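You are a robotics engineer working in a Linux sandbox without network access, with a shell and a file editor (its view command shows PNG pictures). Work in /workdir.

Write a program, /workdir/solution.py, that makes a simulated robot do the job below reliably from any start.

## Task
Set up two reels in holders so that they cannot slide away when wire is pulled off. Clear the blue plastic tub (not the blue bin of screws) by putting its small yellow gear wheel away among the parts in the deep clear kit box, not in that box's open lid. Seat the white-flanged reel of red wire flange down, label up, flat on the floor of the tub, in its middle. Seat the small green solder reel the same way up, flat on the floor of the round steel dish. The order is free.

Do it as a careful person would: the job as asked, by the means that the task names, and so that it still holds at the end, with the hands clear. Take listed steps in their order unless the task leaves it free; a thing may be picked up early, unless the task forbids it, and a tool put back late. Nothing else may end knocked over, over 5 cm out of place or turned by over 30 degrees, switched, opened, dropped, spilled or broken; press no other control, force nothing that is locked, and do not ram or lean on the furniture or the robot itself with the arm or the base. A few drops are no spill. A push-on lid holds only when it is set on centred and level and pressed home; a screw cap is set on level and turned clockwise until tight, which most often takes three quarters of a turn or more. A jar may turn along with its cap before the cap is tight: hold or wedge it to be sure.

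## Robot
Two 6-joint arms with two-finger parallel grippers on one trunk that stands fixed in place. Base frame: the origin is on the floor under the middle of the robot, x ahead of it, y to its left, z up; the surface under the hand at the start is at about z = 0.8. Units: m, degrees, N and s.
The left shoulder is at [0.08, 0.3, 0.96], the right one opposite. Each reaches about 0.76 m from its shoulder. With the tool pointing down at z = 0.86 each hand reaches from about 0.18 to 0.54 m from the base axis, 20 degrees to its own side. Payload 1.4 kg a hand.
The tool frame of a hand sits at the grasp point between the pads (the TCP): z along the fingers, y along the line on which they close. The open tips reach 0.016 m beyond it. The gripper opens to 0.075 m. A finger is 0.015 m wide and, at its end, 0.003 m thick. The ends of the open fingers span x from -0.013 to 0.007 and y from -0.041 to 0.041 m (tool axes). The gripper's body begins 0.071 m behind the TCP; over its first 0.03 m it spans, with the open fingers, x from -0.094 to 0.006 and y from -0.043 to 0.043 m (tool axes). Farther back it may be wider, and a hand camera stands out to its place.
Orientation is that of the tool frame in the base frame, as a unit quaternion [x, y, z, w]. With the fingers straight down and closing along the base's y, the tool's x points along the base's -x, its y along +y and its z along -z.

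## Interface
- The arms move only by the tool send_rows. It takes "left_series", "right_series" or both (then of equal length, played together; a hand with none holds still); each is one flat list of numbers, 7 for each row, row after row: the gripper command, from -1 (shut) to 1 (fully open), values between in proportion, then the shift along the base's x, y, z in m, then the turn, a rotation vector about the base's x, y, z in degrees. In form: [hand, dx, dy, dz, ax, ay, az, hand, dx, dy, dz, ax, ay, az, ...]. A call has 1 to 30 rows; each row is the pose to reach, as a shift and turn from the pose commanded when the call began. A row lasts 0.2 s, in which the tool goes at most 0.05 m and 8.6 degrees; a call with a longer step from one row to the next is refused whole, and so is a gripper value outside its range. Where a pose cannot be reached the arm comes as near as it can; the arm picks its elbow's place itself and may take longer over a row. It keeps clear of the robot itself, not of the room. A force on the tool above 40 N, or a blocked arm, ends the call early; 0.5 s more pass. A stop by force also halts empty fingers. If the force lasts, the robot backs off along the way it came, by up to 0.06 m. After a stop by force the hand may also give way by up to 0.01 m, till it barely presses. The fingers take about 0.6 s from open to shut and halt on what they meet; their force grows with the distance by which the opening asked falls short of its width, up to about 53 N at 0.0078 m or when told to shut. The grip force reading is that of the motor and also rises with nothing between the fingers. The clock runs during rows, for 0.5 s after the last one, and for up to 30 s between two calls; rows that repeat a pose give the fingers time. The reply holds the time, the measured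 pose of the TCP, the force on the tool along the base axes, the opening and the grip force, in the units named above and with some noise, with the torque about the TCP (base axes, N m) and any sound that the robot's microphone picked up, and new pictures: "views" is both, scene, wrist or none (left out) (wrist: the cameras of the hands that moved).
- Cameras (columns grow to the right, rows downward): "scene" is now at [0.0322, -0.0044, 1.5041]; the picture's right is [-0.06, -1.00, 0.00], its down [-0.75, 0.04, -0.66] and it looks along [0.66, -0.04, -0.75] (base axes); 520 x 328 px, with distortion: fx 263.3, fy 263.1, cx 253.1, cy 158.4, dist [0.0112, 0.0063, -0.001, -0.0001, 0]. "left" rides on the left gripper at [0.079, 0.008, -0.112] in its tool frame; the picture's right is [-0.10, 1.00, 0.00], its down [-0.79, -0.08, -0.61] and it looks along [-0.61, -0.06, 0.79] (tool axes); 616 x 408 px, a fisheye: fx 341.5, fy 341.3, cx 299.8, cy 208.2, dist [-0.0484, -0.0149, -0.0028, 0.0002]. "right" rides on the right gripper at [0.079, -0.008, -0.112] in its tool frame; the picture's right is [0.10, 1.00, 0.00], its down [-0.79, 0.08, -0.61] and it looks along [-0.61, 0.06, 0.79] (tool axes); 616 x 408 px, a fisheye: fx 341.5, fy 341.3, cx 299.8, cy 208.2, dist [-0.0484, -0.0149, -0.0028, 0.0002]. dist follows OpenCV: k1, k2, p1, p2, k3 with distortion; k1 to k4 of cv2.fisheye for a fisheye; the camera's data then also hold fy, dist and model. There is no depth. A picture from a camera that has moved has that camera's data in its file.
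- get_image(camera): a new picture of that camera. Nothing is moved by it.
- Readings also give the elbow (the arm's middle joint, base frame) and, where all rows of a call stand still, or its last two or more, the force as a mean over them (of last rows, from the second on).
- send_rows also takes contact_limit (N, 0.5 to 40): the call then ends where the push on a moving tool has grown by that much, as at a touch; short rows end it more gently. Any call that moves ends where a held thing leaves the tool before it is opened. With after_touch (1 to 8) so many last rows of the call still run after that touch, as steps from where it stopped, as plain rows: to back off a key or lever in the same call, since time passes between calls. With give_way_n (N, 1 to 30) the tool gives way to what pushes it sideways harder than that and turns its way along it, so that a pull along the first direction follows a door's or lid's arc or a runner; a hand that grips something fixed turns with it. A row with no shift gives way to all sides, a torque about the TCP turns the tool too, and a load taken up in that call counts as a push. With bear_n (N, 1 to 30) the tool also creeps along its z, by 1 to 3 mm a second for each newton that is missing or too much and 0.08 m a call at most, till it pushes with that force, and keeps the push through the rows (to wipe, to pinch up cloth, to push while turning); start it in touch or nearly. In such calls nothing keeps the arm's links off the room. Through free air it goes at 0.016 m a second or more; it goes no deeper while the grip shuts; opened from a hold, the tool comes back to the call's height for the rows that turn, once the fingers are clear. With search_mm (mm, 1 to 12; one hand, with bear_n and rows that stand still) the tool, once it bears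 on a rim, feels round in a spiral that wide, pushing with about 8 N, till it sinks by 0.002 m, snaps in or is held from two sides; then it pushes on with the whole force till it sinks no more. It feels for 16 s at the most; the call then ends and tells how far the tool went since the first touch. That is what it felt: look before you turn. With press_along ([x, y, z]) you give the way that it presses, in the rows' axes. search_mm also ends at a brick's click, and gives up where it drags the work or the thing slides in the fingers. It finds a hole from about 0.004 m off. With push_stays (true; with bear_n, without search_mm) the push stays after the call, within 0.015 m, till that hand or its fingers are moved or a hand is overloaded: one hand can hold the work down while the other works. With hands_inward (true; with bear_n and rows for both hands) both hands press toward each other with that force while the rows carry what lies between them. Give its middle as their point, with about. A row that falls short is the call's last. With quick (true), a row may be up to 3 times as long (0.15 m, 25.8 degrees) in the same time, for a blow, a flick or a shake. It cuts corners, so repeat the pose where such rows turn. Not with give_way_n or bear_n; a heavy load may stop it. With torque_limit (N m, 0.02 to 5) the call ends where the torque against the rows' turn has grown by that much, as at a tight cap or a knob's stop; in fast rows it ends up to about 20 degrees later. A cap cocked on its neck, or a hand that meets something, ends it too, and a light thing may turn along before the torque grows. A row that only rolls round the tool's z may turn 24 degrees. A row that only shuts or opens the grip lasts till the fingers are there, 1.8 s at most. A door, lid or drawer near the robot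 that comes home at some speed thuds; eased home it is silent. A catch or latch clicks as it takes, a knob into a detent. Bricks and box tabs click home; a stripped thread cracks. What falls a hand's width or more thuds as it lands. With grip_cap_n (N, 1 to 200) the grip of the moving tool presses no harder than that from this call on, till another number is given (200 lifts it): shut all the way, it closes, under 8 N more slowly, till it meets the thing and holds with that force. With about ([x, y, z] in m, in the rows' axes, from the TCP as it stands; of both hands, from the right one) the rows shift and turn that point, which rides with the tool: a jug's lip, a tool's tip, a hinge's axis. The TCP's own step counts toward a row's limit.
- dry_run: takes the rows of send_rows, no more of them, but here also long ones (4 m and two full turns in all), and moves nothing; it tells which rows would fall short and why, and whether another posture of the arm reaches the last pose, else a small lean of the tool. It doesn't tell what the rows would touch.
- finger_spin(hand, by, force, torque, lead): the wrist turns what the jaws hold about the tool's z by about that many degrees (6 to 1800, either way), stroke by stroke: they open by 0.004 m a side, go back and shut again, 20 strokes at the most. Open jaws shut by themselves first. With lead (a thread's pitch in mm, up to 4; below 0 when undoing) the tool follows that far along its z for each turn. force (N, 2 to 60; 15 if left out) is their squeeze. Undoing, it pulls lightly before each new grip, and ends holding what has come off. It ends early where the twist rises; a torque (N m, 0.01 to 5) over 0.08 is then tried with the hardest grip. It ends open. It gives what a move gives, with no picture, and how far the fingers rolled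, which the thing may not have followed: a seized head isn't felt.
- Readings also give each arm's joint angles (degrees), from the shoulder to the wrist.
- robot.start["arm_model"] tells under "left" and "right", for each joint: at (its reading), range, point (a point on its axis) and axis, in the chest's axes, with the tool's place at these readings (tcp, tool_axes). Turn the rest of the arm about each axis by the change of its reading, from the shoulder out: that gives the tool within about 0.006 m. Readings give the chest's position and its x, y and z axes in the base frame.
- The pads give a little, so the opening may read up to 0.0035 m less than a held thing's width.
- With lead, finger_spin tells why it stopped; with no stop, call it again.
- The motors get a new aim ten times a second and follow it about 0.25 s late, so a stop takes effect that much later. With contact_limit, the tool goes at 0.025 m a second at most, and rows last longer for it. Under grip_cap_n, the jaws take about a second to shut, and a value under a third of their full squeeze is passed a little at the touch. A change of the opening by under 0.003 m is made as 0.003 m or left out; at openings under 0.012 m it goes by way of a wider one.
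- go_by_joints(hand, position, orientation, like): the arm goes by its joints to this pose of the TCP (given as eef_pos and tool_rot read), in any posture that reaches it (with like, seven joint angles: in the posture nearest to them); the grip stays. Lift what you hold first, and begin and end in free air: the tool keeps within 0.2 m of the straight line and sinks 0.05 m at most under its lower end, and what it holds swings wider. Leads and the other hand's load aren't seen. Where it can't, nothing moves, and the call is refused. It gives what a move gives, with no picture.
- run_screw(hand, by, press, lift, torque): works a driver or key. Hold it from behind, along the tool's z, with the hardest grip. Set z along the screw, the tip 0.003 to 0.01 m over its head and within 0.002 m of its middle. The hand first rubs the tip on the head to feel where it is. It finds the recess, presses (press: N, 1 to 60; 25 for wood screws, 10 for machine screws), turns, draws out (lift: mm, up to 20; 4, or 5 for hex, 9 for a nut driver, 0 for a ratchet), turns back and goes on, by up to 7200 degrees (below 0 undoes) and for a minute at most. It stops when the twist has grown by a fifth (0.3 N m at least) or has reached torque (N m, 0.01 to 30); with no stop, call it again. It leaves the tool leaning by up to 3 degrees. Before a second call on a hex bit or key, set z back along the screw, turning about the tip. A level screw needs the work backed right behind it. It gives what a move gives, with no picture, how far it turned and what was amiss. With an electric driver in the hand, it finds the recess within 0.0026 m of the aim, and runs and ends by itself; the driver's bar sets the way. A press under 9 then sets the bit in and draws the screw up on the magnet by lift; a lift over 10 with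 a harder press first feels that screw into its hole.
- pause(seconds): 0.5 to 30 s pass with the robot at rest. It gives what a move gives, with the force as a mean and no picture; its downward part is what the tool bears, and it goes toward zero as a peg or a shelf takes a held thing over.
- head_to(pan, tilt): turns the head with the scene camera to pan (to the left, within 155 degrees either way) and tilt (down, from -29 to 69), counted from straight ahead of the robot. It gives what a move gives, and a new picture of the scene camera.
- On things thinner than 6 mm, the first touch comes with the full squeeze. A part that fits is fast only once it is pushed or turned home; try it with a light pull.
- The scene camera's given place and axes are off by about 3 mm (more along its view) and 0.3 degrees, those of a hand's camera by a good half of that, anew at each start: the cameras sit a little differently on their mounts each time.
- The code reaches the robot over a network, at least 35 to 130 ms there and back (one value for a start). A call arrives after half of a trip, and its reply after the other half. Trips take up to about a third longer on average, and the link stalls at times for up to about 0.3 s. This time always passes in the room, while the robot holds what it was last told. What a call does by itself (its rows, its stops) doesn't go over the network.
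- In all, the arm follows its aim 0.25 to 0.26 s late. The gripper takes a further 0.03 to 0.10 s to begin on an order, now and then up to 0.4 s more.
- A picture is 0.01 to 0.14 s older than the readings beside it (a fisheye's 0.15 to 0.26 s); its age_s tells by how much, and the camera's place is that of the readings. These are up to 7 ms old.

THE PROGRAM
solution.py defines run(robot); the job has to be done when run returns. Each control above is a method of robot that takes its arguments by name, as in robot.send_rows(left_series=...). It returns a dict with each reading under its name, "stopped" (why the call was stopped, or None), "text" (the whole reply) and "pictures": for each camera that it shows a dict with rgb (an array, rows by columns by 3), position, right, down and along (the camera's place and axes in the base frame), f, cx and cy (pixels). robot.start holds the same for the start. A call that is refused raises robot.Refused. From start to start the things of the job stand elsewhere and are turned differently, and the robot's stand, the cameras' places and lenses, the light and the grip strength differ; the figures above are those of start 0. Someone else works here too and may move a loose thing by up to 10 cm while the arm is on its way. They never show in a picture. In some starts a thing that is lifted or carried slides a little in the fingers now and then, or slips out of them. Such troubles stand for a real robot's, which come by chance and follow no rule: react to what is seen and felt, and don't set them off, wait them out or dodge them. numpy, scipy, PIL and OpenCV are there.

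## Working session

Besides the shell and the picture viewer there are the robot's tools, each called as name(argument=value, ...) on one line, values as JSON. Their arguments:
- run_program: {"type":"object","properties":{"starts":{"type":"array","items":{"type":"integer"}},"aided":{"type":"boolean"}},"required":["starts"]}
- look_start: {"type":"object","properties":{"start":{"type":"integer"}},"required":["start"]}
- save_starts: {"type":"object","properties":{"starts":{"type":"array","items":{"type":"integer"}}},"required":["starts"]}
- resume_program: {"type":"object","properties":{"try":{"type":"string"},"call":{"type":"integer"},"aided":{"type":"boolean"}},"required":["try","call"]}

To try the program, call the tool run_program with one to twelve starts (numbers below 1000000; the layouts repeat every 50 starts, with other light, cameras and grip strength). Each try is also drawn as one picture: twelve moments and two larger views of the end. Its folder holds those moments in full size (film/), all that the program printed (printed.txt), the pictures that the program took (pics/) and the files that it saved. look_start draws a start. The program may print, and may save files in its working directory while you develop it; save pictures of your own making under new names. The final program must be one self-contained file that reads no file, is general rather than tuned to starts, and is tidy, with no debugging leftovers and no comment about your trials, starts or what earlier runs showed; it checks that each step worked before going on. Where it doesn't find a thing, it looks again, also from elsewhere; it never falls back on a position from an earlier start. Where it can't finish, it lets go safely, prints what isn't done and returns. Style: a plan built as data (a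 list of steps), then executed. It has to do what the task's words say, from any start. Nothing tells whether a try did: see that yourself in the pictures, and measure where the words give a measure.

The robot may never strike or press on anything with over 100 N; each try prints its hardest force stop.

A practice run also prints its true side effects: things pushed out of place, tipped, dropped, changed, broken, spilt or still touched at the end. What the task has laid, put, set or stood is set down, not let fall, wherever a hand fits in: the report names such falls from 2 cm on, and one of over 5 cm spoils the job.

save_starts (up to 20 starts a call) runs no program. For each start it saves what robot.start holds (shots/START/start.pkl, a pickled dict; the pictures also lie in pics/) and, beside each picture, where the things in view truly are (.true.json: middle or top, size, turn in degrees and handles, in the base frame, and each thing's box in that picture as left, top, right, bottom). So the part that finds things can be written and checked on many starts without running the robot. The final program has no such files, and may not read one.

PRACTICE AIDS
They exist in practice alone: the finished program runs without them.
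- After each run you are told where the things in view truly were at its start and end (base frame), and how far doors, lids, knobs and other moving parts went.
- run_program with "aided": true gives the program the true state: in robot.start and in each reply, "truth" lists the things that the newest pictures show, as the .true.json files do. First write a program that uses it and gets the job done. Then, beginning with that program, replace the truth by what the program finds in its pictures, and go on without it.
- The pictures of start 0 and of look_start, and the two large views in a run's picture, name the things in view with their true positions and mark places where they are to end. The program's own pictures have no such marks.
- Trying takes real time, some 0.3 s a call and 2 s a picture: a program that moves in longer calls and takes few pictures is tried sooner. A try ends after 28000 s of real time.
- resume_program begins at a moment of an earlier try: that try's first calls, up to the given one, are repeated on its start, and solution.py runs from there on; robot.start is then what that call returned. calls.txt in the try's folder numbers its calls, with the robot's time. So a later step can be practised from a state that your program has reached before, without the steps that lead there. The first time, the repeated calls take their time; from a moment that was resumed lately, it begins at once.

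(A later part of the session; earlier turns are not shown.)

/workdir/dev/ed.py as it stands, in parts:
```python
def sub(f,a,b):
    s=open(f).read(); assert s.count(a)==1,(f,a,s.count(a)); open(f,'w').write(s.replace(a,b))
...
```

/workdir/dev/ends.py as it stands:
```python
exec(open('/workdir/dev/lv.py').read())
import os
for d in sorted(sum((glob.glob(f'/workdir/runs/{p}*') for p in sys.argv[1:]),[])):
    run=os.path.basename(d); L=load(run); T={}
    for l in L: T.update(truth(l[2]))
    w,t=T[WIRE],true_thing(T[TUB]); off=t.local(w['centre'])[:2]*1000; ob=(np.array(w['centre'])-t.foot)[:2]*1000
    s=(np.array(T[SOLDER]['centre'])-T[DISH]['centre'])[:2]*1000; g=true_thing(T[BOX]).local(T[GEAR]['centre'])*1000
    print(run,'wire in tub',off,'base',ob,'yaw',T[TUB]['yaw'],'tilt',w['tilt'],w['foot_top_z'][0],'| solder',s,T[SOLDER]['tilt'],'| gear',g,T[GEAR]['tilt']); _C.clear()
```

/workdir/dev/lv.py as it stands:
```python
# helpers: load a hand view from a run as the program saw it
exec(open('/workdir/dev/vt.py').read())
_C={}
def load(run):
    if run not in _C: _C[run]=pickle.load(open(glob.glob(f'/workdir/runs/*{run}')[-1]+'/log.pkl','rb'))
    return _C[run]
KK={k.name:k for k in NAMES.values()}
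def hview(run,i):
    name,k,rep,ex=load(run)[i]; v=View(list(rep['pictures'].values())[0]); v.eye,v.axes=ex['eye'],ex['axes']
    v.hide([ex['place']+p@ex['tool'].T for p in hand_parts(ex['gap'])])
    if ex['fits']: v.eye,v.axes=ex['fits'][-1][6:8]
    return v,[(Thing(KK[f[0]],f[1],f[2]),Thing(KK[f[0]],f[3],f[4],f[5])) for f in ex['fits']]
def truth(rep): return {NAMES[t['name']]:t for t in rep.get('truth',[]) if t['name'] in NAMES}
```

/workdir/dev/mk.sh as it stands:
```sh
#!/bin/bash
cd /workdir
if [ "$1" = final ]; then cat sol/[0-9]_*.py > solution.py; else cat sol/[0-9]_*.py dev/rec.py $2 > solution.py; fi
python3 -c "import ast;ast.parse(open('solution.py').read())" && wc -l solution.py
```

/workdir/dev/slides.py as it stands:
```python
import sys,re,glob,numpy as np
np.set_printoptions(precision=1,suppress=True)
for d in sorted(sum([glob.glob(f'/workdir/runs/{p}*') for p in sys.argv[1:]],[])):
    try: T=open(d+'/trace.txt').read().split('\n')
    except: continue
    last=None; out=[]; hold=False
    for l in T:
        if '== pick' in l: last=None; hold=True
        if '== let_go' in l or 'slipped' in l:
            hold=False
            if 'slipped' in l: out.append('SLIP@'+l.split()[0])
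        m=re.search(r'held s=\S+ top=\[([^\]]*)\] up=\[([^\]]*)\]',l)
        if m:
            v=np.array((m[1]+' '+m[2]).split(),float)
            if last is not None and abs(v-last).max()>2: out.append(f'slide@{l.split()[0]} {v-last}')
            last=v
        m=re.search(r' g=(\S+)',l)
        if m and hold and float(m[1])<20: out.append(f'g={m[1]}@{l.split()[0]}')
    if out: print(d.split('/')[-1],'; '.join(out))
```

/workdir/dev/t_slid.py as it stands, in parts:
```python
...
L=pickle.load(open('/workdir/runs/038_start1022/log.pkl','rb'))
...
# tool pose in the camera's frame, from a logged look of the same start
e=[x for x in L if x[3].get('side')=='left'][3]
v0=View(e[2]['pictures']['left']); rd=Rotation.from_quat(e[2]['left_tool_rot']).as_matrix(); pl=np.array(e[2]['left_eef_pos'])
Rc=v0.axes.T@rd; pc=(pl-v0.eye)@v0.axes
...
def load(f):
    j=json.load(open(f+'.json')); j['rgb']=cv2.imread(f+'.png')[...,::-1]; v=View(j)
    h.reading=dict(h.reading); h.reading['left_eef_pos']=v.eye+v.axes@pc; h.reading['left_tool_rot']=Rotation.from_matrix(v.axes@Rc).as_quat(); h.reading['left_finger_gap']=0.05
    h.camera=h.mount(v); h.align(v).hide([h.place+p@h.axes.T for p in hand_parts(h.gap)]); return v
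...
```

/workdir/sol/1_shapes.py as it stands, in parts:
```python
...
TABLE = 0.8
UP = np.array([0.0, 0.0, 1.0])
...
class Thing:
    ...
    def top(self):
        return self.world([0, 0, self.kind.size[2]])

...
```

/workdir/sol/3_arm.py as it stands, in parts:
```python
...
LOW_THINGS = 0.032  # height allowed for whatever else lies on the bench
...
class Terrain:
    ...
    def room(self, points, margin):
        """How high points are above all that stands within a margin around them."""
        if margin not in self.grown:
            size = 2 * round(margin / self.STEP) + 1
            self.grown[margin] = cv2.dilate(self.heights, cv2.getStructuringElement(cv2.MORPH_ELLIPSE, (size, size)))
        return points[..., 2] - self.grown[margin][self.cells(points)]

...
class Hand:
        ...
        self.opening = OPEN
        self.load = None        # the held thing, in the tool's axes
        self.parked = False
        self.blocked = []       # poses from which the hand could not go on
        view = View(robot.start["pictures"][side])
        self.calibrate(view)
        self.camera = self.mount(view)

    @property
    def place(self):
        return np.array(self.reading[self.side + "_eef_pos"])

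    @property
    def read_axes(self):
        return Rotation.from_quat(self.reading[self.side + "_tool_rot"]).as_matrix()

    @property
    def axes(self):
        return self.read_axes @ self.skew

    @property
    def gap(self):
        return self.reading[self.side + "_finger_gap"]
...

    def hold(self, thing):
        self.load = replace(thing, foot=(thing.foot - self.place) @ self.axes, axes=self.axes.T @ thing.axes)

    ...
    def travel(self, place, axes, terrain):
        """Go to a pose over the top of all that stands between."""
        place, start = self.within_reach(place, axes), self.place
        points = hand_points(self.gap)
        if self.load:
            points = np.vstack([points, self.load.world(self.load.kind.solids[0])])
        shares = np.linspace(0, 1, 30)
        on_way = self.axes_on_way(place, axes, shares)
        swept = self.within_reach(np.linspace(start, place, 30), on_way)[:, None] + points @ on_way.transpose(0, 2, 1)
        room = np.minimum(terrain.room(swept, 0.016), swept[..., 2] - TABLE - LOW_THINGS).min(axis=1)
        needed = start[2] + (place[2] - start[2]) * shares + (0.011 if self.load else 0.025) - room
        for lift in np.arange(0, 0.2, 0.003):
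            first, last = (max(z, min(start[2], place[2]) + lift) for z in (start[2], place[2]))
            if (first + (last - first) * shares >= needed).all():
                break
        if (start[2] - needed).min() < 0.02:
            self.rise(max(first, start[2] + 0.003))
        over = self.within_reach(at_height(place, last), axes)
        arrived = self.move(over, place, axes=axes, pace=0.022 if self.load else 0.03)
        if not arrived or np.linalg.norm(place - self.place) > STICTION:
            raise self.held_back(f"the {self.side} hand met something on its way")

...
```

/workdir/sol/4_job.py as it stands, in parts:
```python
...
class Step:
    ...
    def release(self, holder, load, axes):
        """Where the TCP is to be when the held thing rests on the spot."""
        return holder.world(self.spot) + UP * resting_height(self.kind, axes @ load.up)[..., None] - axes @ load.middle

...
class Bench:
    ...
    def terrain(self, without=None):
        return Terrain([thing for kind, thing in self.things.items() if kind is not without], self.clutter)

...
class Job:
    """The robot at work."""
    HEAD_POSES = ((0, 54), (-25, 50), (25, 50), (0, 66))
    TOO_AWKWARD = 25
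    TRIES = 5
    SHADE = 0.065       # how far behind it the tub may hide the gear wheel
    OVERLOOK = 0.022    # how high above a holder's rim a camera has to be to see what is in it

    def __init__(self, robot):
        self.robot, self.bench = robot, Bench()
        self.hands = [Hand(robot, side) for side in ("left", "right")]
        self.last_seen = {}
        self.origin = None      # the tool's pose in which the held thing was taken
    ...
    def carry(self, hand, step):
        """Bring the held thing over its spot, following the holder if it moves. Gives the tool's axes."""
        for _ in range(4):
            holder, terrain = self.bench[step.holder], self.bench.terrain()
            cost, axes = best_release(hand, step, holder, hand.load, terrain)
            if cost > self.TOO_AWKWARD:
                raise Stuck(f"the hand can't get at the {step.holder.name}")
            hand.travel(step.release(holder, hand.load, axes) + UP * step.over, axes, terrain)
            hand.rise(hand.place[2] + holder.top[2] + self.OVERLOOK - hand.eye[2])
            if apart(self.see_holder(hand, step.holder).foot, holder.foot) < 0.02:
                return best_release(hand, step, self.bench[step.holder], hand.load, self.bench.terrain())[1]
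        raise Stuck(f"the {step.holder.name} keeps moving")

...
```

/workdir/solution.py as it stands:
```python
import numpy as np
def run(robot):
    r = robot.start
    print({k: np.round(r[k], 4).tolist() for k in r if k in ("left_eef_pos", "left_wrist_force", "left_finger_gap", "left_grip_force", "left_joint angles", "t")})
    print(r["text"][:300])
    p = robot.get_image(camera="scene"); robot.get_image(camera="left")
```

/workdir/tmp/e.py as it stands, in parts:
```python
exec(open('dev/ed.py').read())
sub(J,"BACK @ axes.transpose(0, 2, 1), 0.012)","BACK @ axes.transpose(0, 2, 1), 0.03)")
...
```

```bash
cd /workdir; python3 - <<'E'
s=open('dev/t_slid.py').read()
s=s.replace("e=[x for x in L if x[3].get('side')=='left'][3]","i=[i for i,x in enumerate(L) if x[3].get('side')=='left'][3]; e=L[i]; q=L[i-1][2]").replace("e[2]['left_tool_rot']","q['left_tool_rot']").replace("e[2]['left_eef_pos']","q['left_eef_pos']")
open('dev/t_slid.py','w').write(s)
E
python3 dev/t_slid.py
```

```text
before s=0.85/0.71 top [-2.2  0.  -4.2] lean 0.4
039_start1022/pics/194_left s=0.85/0.76 top [ 1.1  0.  15.3] lean 0.2
037_start1022/pics/194_left s=0.84/0.72 top [ 1.3 -0.  15. ] lean 2.2
dish [502. -36. 808.] 0.3257662355899811
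```

```bash
cd /workdir; python3 - <<'E'
exec(open('dev/ed.py').read())
sub(A,'''    def hold(self, thing):
''','''    @property
    def headroom(self):
        """The extra height that the load needs to stay clear even if it slides down to the fingertips."""
        return float(np.clip(0.01 - self.load.top[2], 0, 0.013)) if self.load else 0.0

    def hold(self, thing):
''')
sub(A,'''        room = np.minimum(terrain.room(swept, 0.016), swept[..., 2] - TABLE - LOW_THINGS).min(axis=1)
''','''        room = np.minimum(terrain.room(swept, 0.016) - self.headroom, swept[..., 2] - TABLE - LOW_THINGS).min(axis=1)
''')
sub(J,'''            hand.travel(step.release(holder, hand.load, axes) + UP * step.over, axes, terrain)
''','''            hand.travel(step.release(holder, hand.load, axes) + UP * (step.over + hand.headroom), axes, terrain)
''')
E
grep -h "held s=" runs/034_start20[2-5]/trace.txt | awk '{print $3,$4,$5,$6}' | head -24 | tr '\n' ';'; echo; sed -n '/def travel/,/held_back/p' sol/3_arm.py
```

```text
s=0.64 top=[-2.2 0. 14.3];s=0.58 top=[ 2.5 -0.1;s=0.78 top=[ 3. -0.2;s=0.98 top=[-3.3 -0.2 -4.2];s=0.96 top=[-3.2 0.5 -4.2];s=0.97 top=[-3. -0.2 -4.1];s=0.96 top=[-3. 0.2 -4.1];s=0.93 top=[-3.2 0.3 -4.;s=0.79 top=[-2.8 -0.1 -4.6];s=0.80 top=[-3.1 -0. -4.8];s=0.74 top=[-2.8 0. -4.7];s=0.69 top=[-3.5 -0.3 -4.;s=0.71 top=[-4.7 -0.3 -2.7];s=0.67 top=[-2.2 0.3 15.6];s=0.50 top=[ 2.8 -0.2;s=0.91 top=[ 3.3 0.;s=0.72 top=[ 4.2 -0.4;s=0.96 top=[-4.1 -0.1 -2.4];s=0.99 top=[-4.1 0.3 -2.8];s=0.99 top=[-3.8 0.2 -2.7];s=0.99 top=[-3.8 0.3 -3.1];s=0.99 top=[-3.9 0.2 -3.;s=0.99 top=[-4.2 0.4 -3.;s=0.93 top=[-4.2 0.1 -2.9];
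    def travel(self, place, axes, terrain):
        """Go to a pose over the top of all that stands between."""
        place, start = self.within_reach(place, axes), self.place
        points = hand_points(self.gap)
        if self.load:
            points = np.vstack([points, self.load.world(self.load.kind.solids[0])])
        shares = np.linspace(0, 1, 30)
        on_way = self.axes_on_way(place, axes, shares)
        swept = self.within_reach(np.linspace(start, place, 30), on_way)[:, None] + points @ on_way.transpose(0, 2, 1)
        room = np.minimum(terrain.room(swept, 0.016) - self.headroom, swept[..., 2] - TABLE - LOW_THINGS).min(axis=1)
        needed = start[2] + (place[2] - start[2]) * shares + (0.011 if self.load else 0.025) - room
        for lift in np.arange(0, 0.2, 0.003):
            first, last = (max(z, min(start[2], place[2]) + lift) for z in (start[2], place[2]))
            if (first + (last - first) * shares >= needed).all():
                break
        if (start[2] - needed).min() < 0.02:
            self.rise(max(first, start[2] + 0.003))
        over = self.within_reach(at_height(place, last), axes)
        arrived = self.move(over, place, axes=axes, pace=0.022 if self.load else 0.03)
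        if not arrived or np.linalg.norm(place - self.place) > STICTION:
            raise self.held_back(f"the {self.side} hand met something on its way")
```

```bash
cd /workdir; for s in 1024 1017 1016; do ls runs/037_start$s/pics | grep png | sed 's/.png//;s/_right/r/;s/_left/l/;s/_scene/S/' | tr '\n' ' '; echo; done; python3 - <<'E'
import cv2,numpy as np,glob
fs=sorted(glob.glob('runs/037_start1017/pics/*.png')); sc=[i for i,f in enumerate(fs) if 'scene' in f]
sel=fs[sc[3]-1:sc[4]+4][:12]
ims=[]
for f in sel:
    im=cv2.resize(cv2.imread(f),(320,212)); cv2.putText(im,f.split('/')[-1][:5],(4,18),0,0.6,(0,255,255),2); ims.append(im)
while len(ims)%4: ims.append(ims[0]*0)
cv2.imwrite('tmp/m.png',np.vstack([np.hstack(ims[k:k+4]) for k in range(0,len(ims),4)]))
E
```

```text
000l 000r 000S 006S 010r 019r 022r 029r 039r 051r 057r 066r 085r 090S 094r 103r 110r 118r 126r 132r 139r 143r 154r 160S 163l 172l 179l 185l 194l 202l 206l 209l 220l 225S 
000l 000r 000S 006S 010r 018r 023r 034r 045r 052r 059r 077r 082S 086r 096r 103r 110r 125S 129r 132r 141S 144r 148r 150r 155r 165r 171r 178r 185r 194r 199r 204r 208r 217r 222S 225l 234l 240l 248l 256l 263l 267l 270l 281l 285S 
000l 000r 000S 007S 011r 020r 023r 030r 042r 054r 061r 089r 093S 097r 107r 117r 126r 133r 141r 155S 158r 162r 164r 169r 178r 185r 192r 201r 208r 211r 218r 222r 234r 237S 240l 249l 255l 261l 270l 279l 283l 286l 298l 302S 
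```

View /workdir/tmp/m.png

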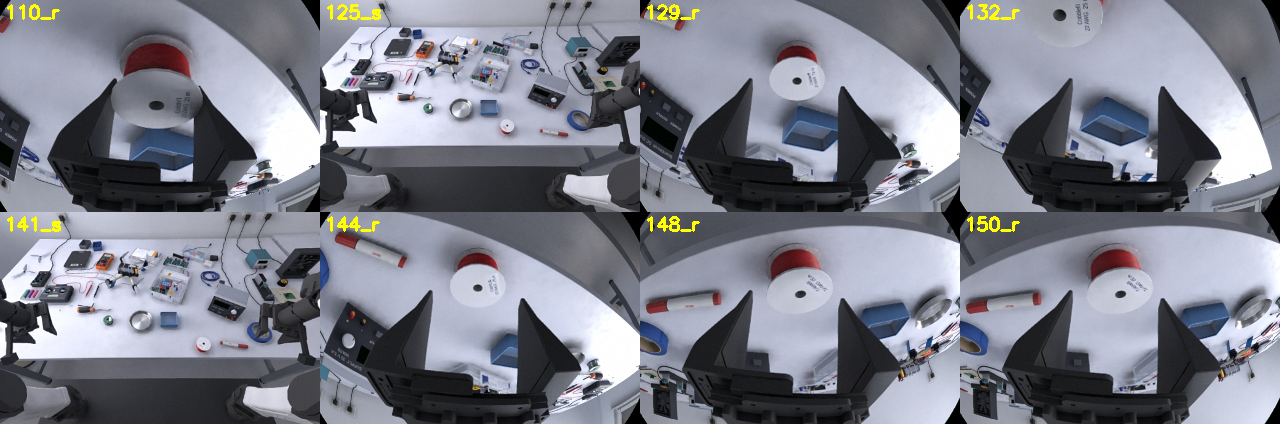

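```bash
cd /workdir; sed -i 's/    TRIES = 5/    TRIES = 6/' sol/4_job.py; dev/mk.sh dev
```

```text
1701 solution.py
```

run_program(starts=[1025,1026,1027,1028,1029,1031,1032,1033], aided=true)

```text
start 1025: the program ran to its end; ended at 227 s after 207 calls; force stops 0; side effects: none; picture: runs/040_start1025/film.png
truly, at the start (base frame, m): gear wheel middle [0.53, -0.03, 0.809], turned -180.0 degrees; deep kit box middle [0.764, -0.035, 0.827], turned 157.0 degrees; wire reel middle [0.399, -0.18, 0.822], turned 130.0 degrees; plastic cell tub middle [0.53, -0.03, 0.818], turned -180.0 degrees; solder reel middle [0.385, 0.279, 0.813], turned 18.0 degrees; dish top [0.455, 0.125, 0.814], turned -33.0 degrees; marker pen middle [0.38, -0.36, 0.809], turned -100.0 degrees; output button middle [0.571, -0.329, 0.829], slid to -0.0 (shut 0.0, open 0.003); steel parts dish middle [0.455, 0.125, 0.815], turned -33.0 degrees; supply power button middle [0.59, -0.296, 0.829], slid to -0.0 (shut 0.0, open 0.003); bench power supply middle [0.611, -0.37, 0.864], turned -120.0 degrees; masking tape middle [0.45, -0.52, 0.812], turned -180.0 degrees; cross screwdriver middle [0.608, 0.435, 0.815], turned -87.0 degrees; hex key middle [0.657, 0.505, 0.802], turned -100.0 degrees; wire offcut middle [0.501, -0.642, 0.802], turned -150.0 degrees; propeller nut middle [0.751, 0.19, 0.879], turned -180.0 degrees
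truly, at the end (base frame, m): gear wheel middle [0.727, -0.045, 0.843], turned -172.0 degrees; deep kit box middle [0.764, -0.034, 0.827], turned 157.0 degrees; wire reel middle [0.533, -0.021, 0.826], turned 136.0 degrees; plastic cell tub middle [0.533, -0.022, 0.818], turned 180.0 degrees; solder reel middle [0.455, 0.124, 0.827], turned 3.0 degrees; dish top [0.455, 0.125, 0.814], turned -33.0 degrees; marker pen middle [0.38, -0.36, 0.809], turned -100.0 degrees; masking tape middle [0.45, -0.52, 0.812], turned -180.0 degrees; voltage knob middle [0.533, -0.377, 0.884], turned to 0.0 degrees (shut 0.0, open 270.0); wire offcut middle [0.432, -0.665, 0.802], turned -80.0 degrees; output button middle [0.571, -0.329, 0.829], slid to -0.0 (shut 0.0, open 0.003); bench power supply middle [0.611, -0.37, 0.864], turned -120.0 degrees; supply power button middle [0.59, -0.296, 0.829], slid to -0.0 (shut 0.0, open 0.003); cross screwdriver middle [0.608, 0.435, 0.815], turned -87.0 degrees; steel parts dish middle [0.455, 0.125, 0.815], turned -33.0 degrees
truly, parts that move: output button slides from 0 (shut) to 3 (open) mm: -0 at the start, -0 to -0 on the way, -0 at the end; supply power button slides from 0 (shut) to 3 (open) mm: -0 at the start, -0 to -0 on the way, -0 at the end; deep kit box catch turns from 0 (shut) to 90 (open) degrees: 90 at the start, 90 to 90 on the way, 90 at the end; voltage knob turns from 0 (shut) to 270 (open) degrees: 0 at the start, 0 to 0 on the way, 0 at the end; deep kit box catch turns from 0 (shut) to 90 (open) degrees: 90 at the start, 90 to 90 on the way, 90 at the end; deep kit box catch turns from 0 (shut) to 90 (open) degrees: 90 at the start, 90 to 90 on the way, 90 at the end; thumb stick turns from -25 (shut) to 25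 (open) degrees: -0 at the start, -0 to -0 on the way, -0 at the end; servo horn turns from -90 (shut) to 90 (open) degrees: -0 at the start, -0 to -0 on the way, -0 at the end
207 all done

start 1026: the program ran to its end; ended at 212 s after 211 calls; force stops 0; side effects: none; picture: runs/040_start1026/film.png
truly, at the start (base frame, m): gear wheel middle [0.48, -0.08, 0.809], turned -180.0 degrees; deep kit box middle [0.714, -0.085, 0.827], turned 157.0 degrees; wire reel middle [0.526, -0.244, 0.822], turned 50.0 degrees; plastic cell tub middle [0.48, -0.08, 0.818], turned -180.0 degrees; solder reel middle [0.417, 0.248, 0.813], turned 114.0 degrees; dish top [0.561, 0.196, 0.814], turned -3.0 degrees; marker pen middle [0.33, -0.41, 0.809], turned -100.0 degrees; voltage knob middle [0.483, -0.427, 0.884], turned to 0.0 degrees (shut 0.0, open 270.0); supply power button middle [0.54, -0.346, 0.829], slid to -0.0 (shut 0.0, open 0.003); cross screwdriver middle [0.558, 0.385, 0.815], turned -87.0 degrees; steel parts dish middle [0.561, 0.196, 0.815], turned -3.0 degrees; bench power supply middle [0.561, -0.42, 0.864], turned -120.0 degrees; hex key middle [0.607, 0.455, 0.802], turned -100.0 degrees; masking tape middle [0.4, -0.57, 0.812], turned -180.0 degrees; deep kit box catch middle [0.601, -0.084, 0.854], turned to 90.0 degrees (shut 0.0, open 90.0); servo plug middle [0.616, -0.088, 0.857], turned 167.0 degrees
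truly, at the end (base frame, m): gear wheel middle [0.675, -0.096, 0.843], turned -171.0 degrees; deep kit box middle [0.714, -0.085, 0.827], turned 157.0 degrees; wire reel middle [0.478, -0.076, 0.826], turned 32.0 degrees; plastic cell tub middle [0.48, -0.074, 0.818], turned 180.0 degrees; solder reel middle [0.559, 0.197, 0.827], turned 118.0 degrees; dish top [0.561, 0.196, 0.814], turned -3.0 degrees; marker pen middle [0.33, -0.41, 0.809], turned -100.0 degrees; voltage knob middle [0.483, -0.427, 0.884], turned to 0.0 degrees (shut 0.0, open 270.0); masking tape middle [0.4, -0.57, 0.812], turned -180.0 degrees; output button middle [0.521, -0.379, 0.829], slid to -0.0 (shut 0.0, open 0.003); bench power supply middle [0.561, -0.42, 0.864], turned -120.0 degrees; cross screwdriver middle [0.558, 0.385, 0.815], turned -87.0 degrees; wire offcut middle [0.382, -0.715, 0.802], turned -80.0 degrees; hex key middle [0.607, 0.455, 0.802], turned -100.0 degrees; wire offcut middle [0.451, -0.692, 0.802], turned -150.0 degrees; glass fuse middle [0.596, 0.55, 0.802], turned -90.0 degrees
truly, parts that move: voltage knob turns from 0 (shut) to 270 (open) degrees: 0 at the start, 0 to 0 on the way, 0 at the end; supply power button slides from 0 (shut) to 3 (open) mm: -0 at the start, -0 to -0 on the way, -0 at the end; deep kit box catch turns from 0 (shut) to 90 (open) degrees: 90 at the start, 90 to 90 on the way, 90 at the end; servo horn turns from -90 (shut) to 90 (open) degrees: -0 at the start, -0 to -0 on the way, -0 at the end; deep kit box catch turns from 0 (shut) to 90 (open) degrees: 90 at the start, 90 to 90 on the way, 90 at the end; deep kit box catch turns from 0 (shut) to 90 (open) degrees: 90 at the start, 90 to 90 on the way, 90 at the end; thumb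 stick turns from -25 (shut) to 25 (open) degrees: -0 at the start, -0 to -0 on the way, -0 at the end; output button slides from 0 (shut) to 3 (open) mm: -0 at the start, -0 to -0 on the way, -0 at the end
211 all done

start 1027: the program ran to its end; ended at 362 s after 312 calls; force stops 0; side effects: none; picture: runs/040_start1027/film.png
truly, at the start (base frame, m): gear wheel middle [0.58, -0.18, 0.809], turned -180.0 degrees; deep kit box middle [0.814, -0.185, 0.827], turned 157.0 degrees; wire reel middle [0.403, -0.354, 0.822], turned -70.0 degrees; plastic cell tub middle [0.58, -0.18, 0.818], turned -180.0 degrees; solder reel middle [0.577, 0.23, 0.813], turned -171.0 degrees; dish top [0.534, -0.025, 0.814], turned 179.0 degrees; marker pen middle [0.43, -0.51, 0.809], turned -100.0 degrees; cross screwdriver middle [0.658, 0.285, 0.815], turned -87.0 degrees; supply power button middle [0.64, -0.446, 0.829], slid to -0.0 (shut 0.0, open 0.003); output button middle [0.621, -0.479, 0.829], slid to -0.0 (shut 0.0, open 0.003); voltage knob middle [0.583, -0.527, 0.884], turned to 0.0 degrees (shut 0.0, open 270.0); hex key middle [0.707, 0.355, 0.802], turned -100.0 degrees; steel parts dish middle [0.534, -0.025, 0.815], turned 179.0 degrees; deep kit box catch middle [0.701, -0.184, 0.854], turned to 90.0 degrees (shut 0.0, open 90.0); servo plug middle [0.716, -0.188, 0.857], turned 167.0 degrees; bench power supply middle [0.661, -0.52, 0.864], turned -120.0 degrees
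truly, at the end (base frame, m): gear wheel middle [0.776, -0.2, 0.843], turned 164.0 degrees; deep kit box middle [0.814, -0.185, 0.827], turned 157.0 degrees; wire reel middle [0.587, -0.174, 0.826], turned -33.0 degrees; plastic cell tub middle [0.587, -0.175, 0.818], turned -178.0 degrees; solder reel middle [0.533, -0.024, 0.827], turned 167.0 degrees; dish top [0.534, -0.025, 0.814], turned 179.0 degrees; marker pen middle [0.43, -0.51, 0.809], turned -100.0 degrees; voltage knob middle [0.583, -0.527, 0.884], turned to 0.0 degrees (shut 0.0, open 270.0); masking tape middle [0.5, -0.67, 0.812], turned -180.0 degrees; output button middle [0.621, -0.479, 0.829], slid to -0.0 (shut 0.0, open 0.003); supply power button middle [0.64, -0.446, 0.829], slid to -0.0 (shut 0.0, open 0.003)
truly, parts that move: supply power button slides from 0 (shut) to 3 (open) mm: -0 at the start, -0 to -0 on the way, -0 at the end; output button slides from 0 (shut) to 3 (open) mm: -0 at the start, -0 to -0 on the way, -0 at the end; voltage knob turns from 0 (shut) to 270 (open) degrees: 0 at the start, 0 to 0 on the way, 0 at the end; deep kit box catch turns from 0 (shut) to 90 (open) degrees: 90 at the start, 90 to 90 on the way, 90 at the end; deep kit box catch turns from 0 (shut) to 90 (open) degrees: 90 at the start, 90 to 90 on the way, 90 at the end; deep kit box catch turns from 0 (shut) to 90 (open) degrees: 90 at the start, 90 to 90 on the way, 90 at the end; thumb stick turns from -25 (shut) to 25 (open) degrees: -0 at the start, -0 to -0 on the way, -0 at the end; servo horn turns from -90 (shut) to 90 (open) degrees: -0 at the start, -0 to -0 on the way, -0 at the end
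188 solder reel in the dish, try 1: the solder reel slipped out of the fingers
229 solder reel in the dish, try 2: the solder reel slipped out of the fingers
312 all done

start 1028: the program ran to its end; ended at 238 s after 228 calls; force stops 0; side effects: none; picture: runs/040_start1028/film.png
truly, at the start (base frame, m): gear wheel middle [0.48, -0.08, 0.809], turned -180.0 degrees; deep kit box middle [0.714, -0.085, 0.827], turned 157.0 degrees; wire reel middle [0.431, -0.211, 0.822], turned 39.0 degrees; plastic cell tub middle [0.48, -0.08, 0.818], turned -180.0 degrees; solder reel middle [0.469, 0.188, 0.813], turned -178.0 degrees; dish top [0.382, 0.074, 0.814], turned 4.0 degrees; marker pen middle [0.33, -0.41, 0.809], turned -100.0 degrees; voltage knob middle [0.483, -0.427, 0.884], turned to 0.0 degrees (shut 0.0, open 270.0); output button middle [0.521, -0.379, 0.829], slid to -0.0 (shut 0.0, open 0.003); supply power button middle [0.54, -0.346, 0.829], slid to -0.0 (shut 0.0, open 0.003); cross screwdriver middle [0.558, 0.385, 0.815], turned -87.0 degrees; bench power supply middle [0.561, -0.42, 0.864], turned -120.0 degrees; steel parts dish middle [0.382, 0.074, 0.815], turned 4.0 degrees; hex key middle [0.607, 0.455, 0.802], turned -100.0 degrees; masking tape middle [0.4, -0.57, 0.812], turned -180.0 degrees; deep kit box catch middle [0.601, -0.084, 0.854], turned to 90.0 degrees (shut 0.0, open 90.0)
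truly, at the end (base frame, m): gear wheel middle [0.675, -0.098, 0.843], turned -176.0 degrees; deep kit box middle [0.714, -0.085, 0.827], turned 157.0 degrees; wire reel middle [0.478, -0.082, 0.826], turned 23.0 degrees; plastic cell tub middle [0.481, -0.08, 0.818], turned -180.0 degrees; solder reel middle [0.385, 0.075, 0.827], turned 166.0 degrees; dish top [0.382, 0.074, 0.814], turned 5.0 degrees; marker pen middle [0.33, -0.41, 0.809], turned -100.0 degrees; voltage knob middle [0.483, -0.427, 0.884], turned to 0.0 degrees (shut 0.0, open 270.0); masking tape middle [0.4, -0.57, 0.812], turned -180.0 degrees; output button middle [0.521, -0.379, 0.829], slid to -0.0 (shut 0.0, open 0.003); bench power supply middle [0.561, -0.42, 0.864], turned -120.0 degrees; supply power button middle [0.54, -0.346, 0.829], slid to -0.0 (shut 0.0, open 0.003); cross screwdriver middle [0.558, 0.385, 0.815], turned -87.0 degrees; wire offcut middle [0.382, -0.715, 0.802], turned -80.0 degrees; wire offcut middle [0.451, -0.692, 0.802], turned -150.0 degrees; hex key middle [0.607, 0.455, 0.802], turned -100.0 degrees
truly, parts that move: voltage knob turns from 0 (shut) to 270 (open) degrees: 0 at the start, 0 to 0 on the way, 0 at the end; output button slides from 0 (shut) to 3 (open) mm: -0 at the start, -0 to -0 on the way, -0 at the end; supply power button slides from 0 (shut) to 3 (open) mm: -0 at the start, -0 to -0 on the way, -0 at the end; deep kit box catch turns from 0 (shut) to 90 (open) degrees: 90 at the start, 90 to 90 on the way, 90 at the end; servo horn turns from -90 (shut) to 90 (open) degrees: -0 at the start, -0 to -0 on the way, -0 at the end; deep kit box catch turns from 0 (shut) to 90 (open) degrees: 90 at the start, 90 to 90 on the way, 90 at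 the end; deep kit box catch turns from 0 (shut) to 90 (open) degrees: 90 at the start, 90 to 90 on the way, 90 at the end; thumb stick turns from -25 (shut) to 25 (open) degrees: -0 at the start, -0 to -0 on the way, -0 at the end
83 wire reel in the tub, try 1: the wire reel doesn't show in the right hand's camera
228 all done

start 1029: the program ran to its end; ended at 216 s after 210 calls; force stops 0; side effects: none; picture: runs/040_start1029/film.png
truly, at the start (base frame, m): gear wheel middle [0.53, -0.13, 0.809], turned -180.0 degrees; deep kit box middle [0.764, -0.135, 0.827], turned 157.0 degrees; wire reel middle [0.398, -0.235, 0.822], turned -118.0 degrees; plastic cell tub middle [0.53, -0.13, 0.818], turned -180.0 degrees; solder reel middle [0.387, 0.145, 0.813], turned -144.0 degrees; dish top [0.522, 0.037, 0.814], turned 101.0 degrees; marker pen middle [0.38, -0.46, 0.809], turned -100.0 degrees; supply power button middle [0.59, -0.396, 0.829], slid to -0.0 (shut 0.0, open 0.003); voltage knob middle [0.533, -0.477, 0.884], turned to 0.0 degrees (shut 0.0, open 270.0); output button middle [0.571, -0.429, 0.829], slid to -0.0 (shut 0.0, open 0.003); cross screwdriver middle [0.608, 0.335, 0.815], turned -87.0 degrees; hex key middle [0.657, 0.405, 0.802], turned -100.0 degrees; bench power supply middle [0.611, -0.47, 0.864], turned -120.0 degrees; steel parts dish middle [0.522, 0.037, 0.815], turned 101.0 degrees; deep kit box catch middle [0.651, -0.134, 0.854], turned to 90.0 degrees (shut 0.0, open 90.0); servo plug middle [0.666, -0.138, 0.857], turned 167.0 degrees
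truly, at the end (base frame, m): gear wheel middle [0.726, -0.147, 0.843], turned -166.0 degrees; deep kit box middle [0.764, -0.135, 0.827], turned 157.0 degrees; wire reel middle [0.533, -0.123, 0.826], turned -104.0 degrees; plastic cell tub middle [0.532, -0.124, 0.818], turned 180.0 degrees; solder reel middle [0.525, 0.035, 0.827], turned -148.0 degrees; dish top [0.522, 0.037, 0.814], turned 101.0 degrees; marker pen middle [0.38, -0.46, 0.809], turned -100.0 degrees; voltage knob middle [0.533, -0.477, 0.884], turned to 0.0 degrees (shut 0.0, open 270.0); masking tape middle [0.45, -0.62, 0.812], turned -180.0 degrees; output button middle [0.571, -0.429, 0.829], slid to -0.0 (shut 0.0, open 0.003); supply power button middle [0.59, -0.396, 0.829], slid to -0.0 (shut 0.0, open 0.003); bench power supply middle [0.611, -0.47, 0.864], turned -120.0 degrees; cross screwdriver middle [0.608, 0.335, 0.815], turned -87.0 degrees; wire offcut middle [0.432, -0.765, 0.802], turned -80.0 degrees; hex key middle [0.657, 0.405, 0.802], turned -100.0 degrees
truly, parts that move: supply power button slides from 0 (shut) to 3 (open) mm: -0 at the start, -0 to -0 on the way, -0 at the end; voltage knob turns from 0 (shut) to 270 (open) degrees: 0 at the start, 0 to 0 on the way, 0 at the end; output button slides from 0 (shut) to 3 (open) mm: -0 at the start, -0 to -0 on the way, -0 at the end; deep kit box catch turns from 0 (shut) to 90 (open) degrees: 90 at the start, 90 to 90 on the way, 90 at the end; deep kit box catch turns from 0 (shut) to 90 (open) degrees: 90 at the start, 90 to 90 on the way, 90 at the end; deep kit box catch turns from 0 (shut) to 90 (open) degrees: 90 at the start, 90 to 90 on the way, 90 at the end; thumb stick turns from -25 (shut) to 25 (open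) degrees: -0 at the start, -0 to -0 on the way, -0 at the end; servo horn turns from -90 (shut) to 90 (open) degrees: -0 at the start, -0 to -0 on the way, -0 at the end
210 all done

start 1031: the program ran to its end; ended at 314 s after 308 calls; force stops 0; side effects: none; picture: runs/040_start1031/film.png
truly, at the start (base frame, m): gear wheel middle [0.48, -0.08, 0.809], turned -180.0 degrees; deep kit box middle [0.714, -0.085, 0.827], turned 157.0 degrees; wire reel middle [0.44, -0.25, 0.822], turned -23.0 degrees; plastic cell tub middle [0.48, -0.08, 0.818], turned -180.0 degrees; solder reel middle [0.404, 0.347, 0.813], turned -125.0 degrees; dish top [0.411, 0.192, 0.814], turned 69.0 degrees; steel parts dish middle [0.411, 0.192, 0.815], turned 69.0 degrees; marker pen middle [0.33, -0.41, 0.809], turned -100.0 degrees; voltage knob middle [0.483, -0.427, 0.884], turned to 0.0 degrees (shut 0.0, open 270.0); supply power button middle [0.54, -0.346, 0.829], slid to -0.0 (shut 0.0, open 0.003); cross screwdriver middle [0.558, 0.385, 0.815], turned -87.0 degrees; bench power supply middle [0.561, -0.42, 0.864], turned -120.0 degrees; hex key middle [0.607, 0.455, 0.802], turned -100.0 degrees; masking tape middle [0.4, -0.57, 0.812], turned -180.0 degrees; deep kit box catch middle [0.601, -0.084, 0.854], turned to 90.0 degrees (shut 0.0, open 90.0); servo plug middle [0.616, -0.088, 0.857], turned 167.0 degrees
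truly, at the end (base frame, m): gear wheel middle [0.675, -0.095, 0.843], turned -161.0 degrees; deep kit box middle [0.714, -0.085, 0.827], turned 157.0 degrees; wire reel middle [0.481, -0.075, 0.826], turned -1.0 degrees; plastic cell tub middle [0.481, -0.074, 0.818], turned 180.0 degrees; solder reel middle [0.412, 0.193, 0.827], turned -172.0 degrees; dish top [0.411, 0.192, 0.814], turned 69.0 degrees; marker pen middle [0.33, -0.41, 0.809], turned -100.0 degrees; voltage knob middle [0.483, -0.427, 0.884], turned to 0.0 degrees (shut 0.0, open 270.0); masking tape middle [0.4, -0.57, 0.812], turned -180.0 degrees; output button middle [0.521, -0.379, 0.829], slid to -0.0 (shut 0.0, open 0.003); bench power supply middle [0.561, -0.42, 0.864], turned -120.0 degrees; steel parts dish middle [0.411, 0.192, 0.815], turned 69.0 degrees; supply power button middle [0.54, -0.346, 0.829], slid to -0.0 (shut 0.0, open 0.003); cross screwdriver middle [0.558, 0.385, 0.815], turned -87.0 degrees; wire offcut middle [0.382, -0.715, 0.802], turned -80.0 degrees; hex key middle [0.607, 0.455, 0.802], turned -100.0 degrees
truly, parts that move: voltage knob turns from 0 (shut) to 270 (open) degrees: 0 at the start, 0 to 0 on the way, 0 at the end; supply power button slides from 0 (shut) to 3 (open) mm: -0 at the start, -0 to -0 on the way, -0 at the end; deep kit box catch turns from 0 (shut) to 90 (open) degrees: 90 at the start, 90 to 90 on the way, 90 at the end; output button slides from 0 (shut) to 3 (open) mm: -0 at the start, -0 to -0 on the way, -0 at the end; deep kit box catch turns from 0 (shut) to 90 (open) degrees: 90 at the start, 90 to 90 on the way, 90 at the end; deep kit box catch turns from 0 (shut) to 90 (open) degrees: 90 at the start, 90 to 90 on the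 way, 90 at the end; thumb stick turns from -25 (shut) to 25 (open) degrees: -0 at the start, -0 to -0 on the way, -0 at the end; servo horn turns from -90 (shut) to 90 (open) degrees: -0 at the start, -0 to -0 on the way, -0 at the end
181 solder reel in the dish, try 1: the solder reel slipped out of the fingers
230 solder reel in the dish, try 2: the solder reel slipped out of the fingers
308 all done

start 1032: the program ran to its end; ended at 220 s after 216 calls; force stops 0; side effects: none; picture: runs/040_start1032/film.png
truly, at the start (base frame, m): gear wheel middle [0.53, -0.08, 0.809], turned -180.0 degrees; deep kit box middle [0.764, -0.085, 0.827], turned 157.0 degrees; wire reel middle [0.558, -0.211, 0.822], turned -160.0 degrees; plastic cell tub middle [0.53, -0.08, 0.818], turned -180.0 degrees; solder reel middle [0.384, 0.332, 0.813], turned 154.0 degrees; dish top [0.484, 0.207, 0.814], turned -87.0 degrees; marker pen middle [0.38, -0.41, 0.809], turned -100.0 degrees; steel parts dish middle [0.484, 0.207, 0.815], turned -87.0 degrees; voltage knob middle [0.533, -0.427, 0.884], turned to 0.0 degrees (shut 0.0, open 270.0); output button middle [0.571, -0.379, 0.829], slid to -0.0 (shut 0.0, open 0.003); supply power button middle [0.59, -0.346, 0.829], slid to -0.0 (shut 0.0, open 0.003); cross screwdriver middle [0.608, 0.385, 0.815], turned -87.0 degrees; bench power supply middle [0.611, -0.42, 0.864], turned -120.0 degrees; masking tape middle [0.45, -0.57, 0.812], turned -180.0 degrees; hex key middle [0.657, 0.455, 0.802], turned -100.0 degrees; deep kit box catch middle [0.651, -0.084, 0.854], turned to 90.0 degrees (shut 0.0, open 90.0)
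truly, at the end (base frame, m): gear wheel middle [0.725, -0.096, 0.843], turned -164.0 degrees; deep kit box middle [0.764, -0.085, 0.827], turned 157.0 degrees; wire reel middle [0.532, -0.073, 0.826], turned -139.0 degrees; plastic cell tub middle [0.532, -0.073, 0.818], turned 180.0 degrees; solder reel middle [0.484, 0.207, 0.827], turned 130.0 degrees; dish top [0.484, 0.207, 0.814], turned -87.0 degrees; marker pen middle [0.38, -0.41, 0.809], turned -100.0 degrees; voltage knob middle [0.533, -0.427, 0.884], turned to 0.0 degrees (shut 0.0, open 270.0); masking tape middle [0.45, -0.57, 0.812], turned -180.0 degrees; steel parts dish middle [0.484, 0.207, 0.815], turned -87.0 degrees; output button middle [0.571, -0.379, 0.829], slid to -0.0 (shut 0.0, open 0.003); bench power supply middle [0.611, -0.42, 0.864], turned -120.0 degrees; supply power button middle [0.59, -0.346, 0.829], slid to -0.0 (shut 0.0, open 0.003); cross screwdriver middle [0.608, 0.385, 0.815], turned -87.0 degrees; wire offcut middle [0.432, -0.715, 0.802], turned -80.0 degrees; hex key middle [0.657, 0.455, 0.802], turned -100.0 degrees
truly, parts that move: voltage knob turns from 0 (shut) to 270 (open) degrees: 0 at the start, 0 to 0 on the way, 0 at the end; output button slides from 0 (shut) to 3 (open) mm: -0 at the start, -0 to -0 on the way, -0 at the end; supply power button slides from 0 (shut) to 3 (open) mm: -0 at the start, -0 to -0 on the way, -0 at the end; deep kit box catch turns from 0 (shut) to 90 (open) degrees: 90 at the start, 90 to 90 on the way, 90 at the end; deep kit box catch turns from 0 (shut) to 90 (open) degrees: 90 at the start, 90 to 90 on the way, 90 at the end; deep kit box catch turns from 0 (shut) to 90 (open) degrees: 90 at the start, 90 to 90 on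 the way, 90 at the end; thumb stick turns from -25 (shut) to 25 (open) degrees: -0 at the start, -0 to -0 on the way, -0 at the end; servo horn turns from -90 (shut) to 90 (open) degrees: -0 at the start, -0 to -0 on the way, -0 at the end
216 all done

start 1033: the program ran to its end; ended at 202 s after 202 calls; force stops 0; side effects: none; picture: runs/040_start1033/film.png
truly, at the start (base frame, m): gear wheel middle [0.43, -0.13, 0.809], turned -180.0 degrees; deep kit box middle [0.664, -0.135, 0.827], turned 157.0 degrees; wire reel middle [0.434, -0.247, 0.822], turned 36.0 degrees; plastic cell tub middle [0.43, -0.13, 0.818], turned -180.0 degrees; solder reel middle [0.309, 0.204, 0.813], turned -120.0 degrees; dish top [0.489, 0.115, 0.814], turned -112.0 degrees; cross screwdriver middle [0.508, 0.335, 0.815], turned -87.0 degrees; supply power button middle [0.49, -0.396, 0.829], slid to -0.0 (shut 0.0, open 0.003); output button middle [0.471, -0.429, 0.829], slid to -0.0 (shut 0.0, open 0.003); voltage knob middle [0.433, -0.477, 0.884], turned to 0.0 degrees (shut 0.0, open 270.0); hex key middle [0.557, 0.405, 0.802], turned -100.0 degrees; bench power supply middle [0.511, -0.47, 0.864], turned -120.0 degrees; marker pen middle [0.28, -0.46, 0.809], turned -100.0 degrees; steel parts dish middle [0.489, 0.115, 0.815], turned -112.0 degrees; deep kit box catch middle [0.551, -0.134, 0.854], turned to 90.0 degrees (shut 0.0, open 90.0); servo plug middle [0.566, -0.138, 0.857], turned 167.0 degrees
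truly, at the end (base frame, m): gear wheel middle [0.621, -0.148, 0.843], turned -177.0 degrees; deep kit box middle [0.664, -0.135, 0.827], turned 157.0 degrees; wire reel middle [0.431, -0.125, 0.826], turned 66.0 degrees; plastic cell tub middle [0.431, -0.123, 0.818], turned 180.0 degrees; solder reel middle [0.49, 0.116, 0.827], turned -129.0 degrees; dish top [0.489, 0.115, 0.814], turned -112.0 degrees; marker pen middle [0.28, -0.46, 0.809], turned -100.0 degrees; voltage knob middle [0.433, -0.477, 0.884], turned to 0.0 degrees (shut 0.0, open 270.0); output button middle [0.471, -0.429, 0.829], slid to -0.0 (shut 0.0, open 0.003); supply power button middle [0.49, -0.396, 0.829], slid to -0.0 (shut 0.0, open 0.003); bench power supply middle [0.511, -0.47, 0.864], turned -120.0 degrees; masking tape middle [0.35, -0.62, 0.812], turned -180.0 degrees; cross screwdriver middle [0.508, 0.335, 0.815], turned -87.0 degrees; hex key middle [0.557, 0.405, 0.802], turned -100.0 degrees; wire offcut middle [0.401, -0.742, 0.802], turned -150.0 degrees; wire offcut middle [0.332, -0.765, 0.802], turned -80.0 degrees
truly, parts that move: supply power button slides from 0 (shut) to 3 (open) mm: -0 at the start, -0 to -0 on the way, -0 at the end; output button slides from 0 (shut) to 3 (open) mm: -0 at the start, -0 to -0 on the way, -0 at the end; voltage knob turns from 0 (shut) to 270 (open) degrees: 0 at the start, 0 to 0 on the way, 0 at the end; deep kit box catch turns from 0 (shut) to 90 (open) degrees: 90 at the start, 90 to 90 on the way, 90 at the end; deep kit box catch turns from 0 (shut) to 90 (open) degrees: 90 at the start, 90 to 90 on the way, 90 at the end; deep kit box catch turns from 0 (shut) to 90 (open) degrees: 90 at the start, 90 to 90 on the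 way, 90 at the end; thumb stick turns from -25 (shut) to 25 (open) degrees: -0 at the start, -0 to -0 on the way, -0 at the end; servo horn turns from -90 (shut) to 90 (open) degrees: -0 at the start, -0 to -0 on the way, -0 at the end
202 all done
```

```bash
cd /workdir; cp -r sol tmp/sol_040; for s in 1027 1031; do grep -E "slipped|INSPECT|== (set_right|pick|let_go)" runs/040_start$s/trace.txt | cut -c1-90 | tr '\n' '|'; echo; grep -B3 "slipped" runs/040_start$s/trace.txt | grep " l t=" | cut -c1-150; done; python3 dev/slides.py 040 | cut -c1-260; python3 dev/ends.py 040 | tail -9
```

```text
 24 == pick| 63 == let_go|105 == pick|138 == let_go|171 == pick|188 !! solder reel in the dish, try 1: the solder reel slipped out of the fingers|197 == set_right|202    INSPECT mid=[541.8 -23.2 829.4] up=[  0.   0. 100.]|221 == pick|229 !! solder reel in the dish, try 2: the solder reel slipped out of the fingers|241 == set_right|247    INSPECT mid=[542.2 -33.9 838. ] up=[-6.7  2.5 99.7]|268 == pick|298 == let_go|
188 l t=202.9 n=3 d=[-15.6 -11.4   0. ] w=[ 0.7  1.1 -1.3] err=[ 4.9 -1.4 -0.9] at=[536.2 -39.1 893.5] F=[ 0.2 -0.3  0.1] gap=0.0 g=33.7  stopped in r
228 l t=258.2 n=1 d=[0. 0. 6.] w=[0. 0. 0.] err=[ 0.7 -0.2  0.5] at=[535.7 -37.1 873. ] F=[ 7.2 -3.9 -0.2] gap=51.5 g=0.3   
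229 l t=259.2 n=1 d=[-0.4  0.1  6.5] w=[ 0.1  0.1 -0.1] err=[ 1.6 -0.5 -5.5] at=[536.9 -37.5 874. ] F=[ 6.8 -5.   0.8] gap=0.0 g=36.1  stopped in row 
 25 == pick| 55 == let_go| 91 == pick|128 == let_go|160 == pick|181 !! solder reel in the dish, try 1: the solder reel slipped out of the fingers|195 == set_right|200    INSPECT mid=[411.5 193.7 820.1] up=[  0.   0. 100.]|219 == pick|230 !! solder reel in the dish, try 2: the solder reel slipped out of the fingers|243 == set_right|248    INSPECT mid=[415.8 187.4 820.7] up=[  0.   0. 100.]|267 == pick|295 == let_go|
179 l t=187.5 n=1 d=[-1.2  1.  -5.9] w=[0.1 0.4 0.2] err=[-1.3 -0.3 -0.5] at=[414.9 199.  864.1] F=[0.7 0.8 0.6] gap=50.3 g=53.1   
180 l t=188.2 n=1 d=[ -0.9   0.5 -10. ] w=[0.1 0.4 0.2] err=[ 2.  -0.5  0.4] at=[416.  199.  854.5] F=[ 2.2 -0.5  0.5] gap=51.3 g=0.1   
181 l t=188.7 n=1 d=[0. 0. 0.] w=[0. 0. 0.] err=[-0.2 -0.2 -0.2] at=[415.8 198.8 854.3] F=[-2.6  0.8  0. ] gap=0.0 g=28.0  stopped in row 1 (left hand
228 l t=235.6 n=1 d=[-0.5 -0.1 10. ] w=[-0.  -0.1 -0. ] err=[-0.   0.6 -0.3] at=[411.  199.8 857.2] F=[-4.   1.5 -3.2] gap=49.6 g=53.0   
229 l t=236.3 n=1 d=[-0.2 -0.4 10. ] w=[ 0.   0.1 -0.1] err=[-0.3 -0.1  0.2] at=[410.5 199.3 867.4] F=[ 0.9  0.6 -2. ] gap=51.2 g=0.2   
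230 l t=237.3 n=1 d=[ 0.1 -0.1  6.3] w=[0.  0.1 0. ] err=[ 1.8 -0.2 -2. ] at=[412.4 199.  871.7] F=[-0.3  0.2  0.4] gap=0.0 g=40.9  stopped in row 1 (
040_start1025 slide@42 [ 4.2  0.9 -1.8 10.5  3.  -4.3]
040_start1026 slide@41 [ 4.6  0.1 -3.7 10.9 -0.1 -1.2]; slide@52 [ 3.   0.2 -3.2  6.5  0.3  0.4]
040_start1027 slide@49 [ 3.7  0.5 -2.9  7.2  1.6 -2.1]; SLIP@188; g=0.3@228; SLIP@229
040_start1028 slide@41 [ 2.4  0.8 -2.9  5.2  4.3 -1.1]
040_start1029 slide@43 [ 0.7 -0.5 -1.8 -0.2  2.1  0.2]
040_start1031 slide@43 [ 4.3 -0.2 -3.2 10.3 -0.9 -1.9]; g=0.1@180; SLIP@181; g=0.2@229; SLIP@230
040_start1032 slide@42 [ 4.7 -0.2 -3.3 12.2 -0.6 -3.3]
040_start1033 slide@54 [ 2.4 -0.  -1.7  4.5  0.7 -0.2]; slide@116 [ 1.3  0.   0.5  3.2 -0.5 -0.8]
040_start1025 wire in tub [ 0. -1.] base [0. 1.] yaw 180.0 tilt 0 0.804 | solder [ 0. -1.] 0 | gear [-29.8 -24.6  43. ] 0
040_start1026 wire in tub [2. 2.] base [-2. -2.] yaw 180.0 tilt 0 0.804 | solder [-2.  1.] 0 | gear [-31.6 -25.4  43. ] 0
040_start1027 wire in tub [-0. -1.] base [0. 1.] yaw -178.0 tilt 0 0.804 | solder [-1.  1.] 0 | gear [-29.1 -28.7  43. ] 0
040_start1028 wire in tub [3. 2.] base [-3. -2.] yaw -180.0 tilt 0 0.804 | solder [3. 1.] 0 | gear [-30.8 -27.2  43. ] 0
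040_start1029 wire in tub [-1. -1.] base [1. 1.] yaw 180.0 tilt 0 0.804 | solder [ 3. -2.] 0 | gear [-30.3 -25.9  43. ] 0
040_start1031 wire in tub [-0.  1.] base [ 0. -1.] yaw 180.0 tilt 0 0.804 | solder [1. 1.] 0 | gear [-32.  -24.4  43. ] 0
040_start1032 wire in tub [0. 0.] base [0. 0.] yaw 180.0 tilt 0 0.804 | solder [0. 0.] 0 | gear [-31.6 -25.4  43. ] 0
040_start1033 wire in tub [-0.  2.] base [ 0. -2.] yaw 180.0 tilt 0 0.804 | solder [1. 1.] 0 | gear [-34.5 -28.8  43. ] 0
```

```bash
cd /workdir; dev/mk.sh final; awk '{ if (length($0) > 120) print FNR": "$0 }' solution.py; grep -c -E "truth|pickle|_LOG" solution.py; tail -12 solution.py
```

```text
1618 solution.py
0
         pinch=0.0436, depth=-0.002, opening=OPEN),
    Step("solder reel in the dish", SOLDER, DISH, spot=(0, 0, DISH_FLOOR), leeway=0.012, over=0.028,
         pinch=0.0255, depth=-0.002, opening=0.064),
]


def run(robot):
    undone = Job(robot).work(PLAN)
    for step, reason in undone.items():
        print(f"not done: {step.what} ({reason})")
    if not undone:
        print("all done")
```

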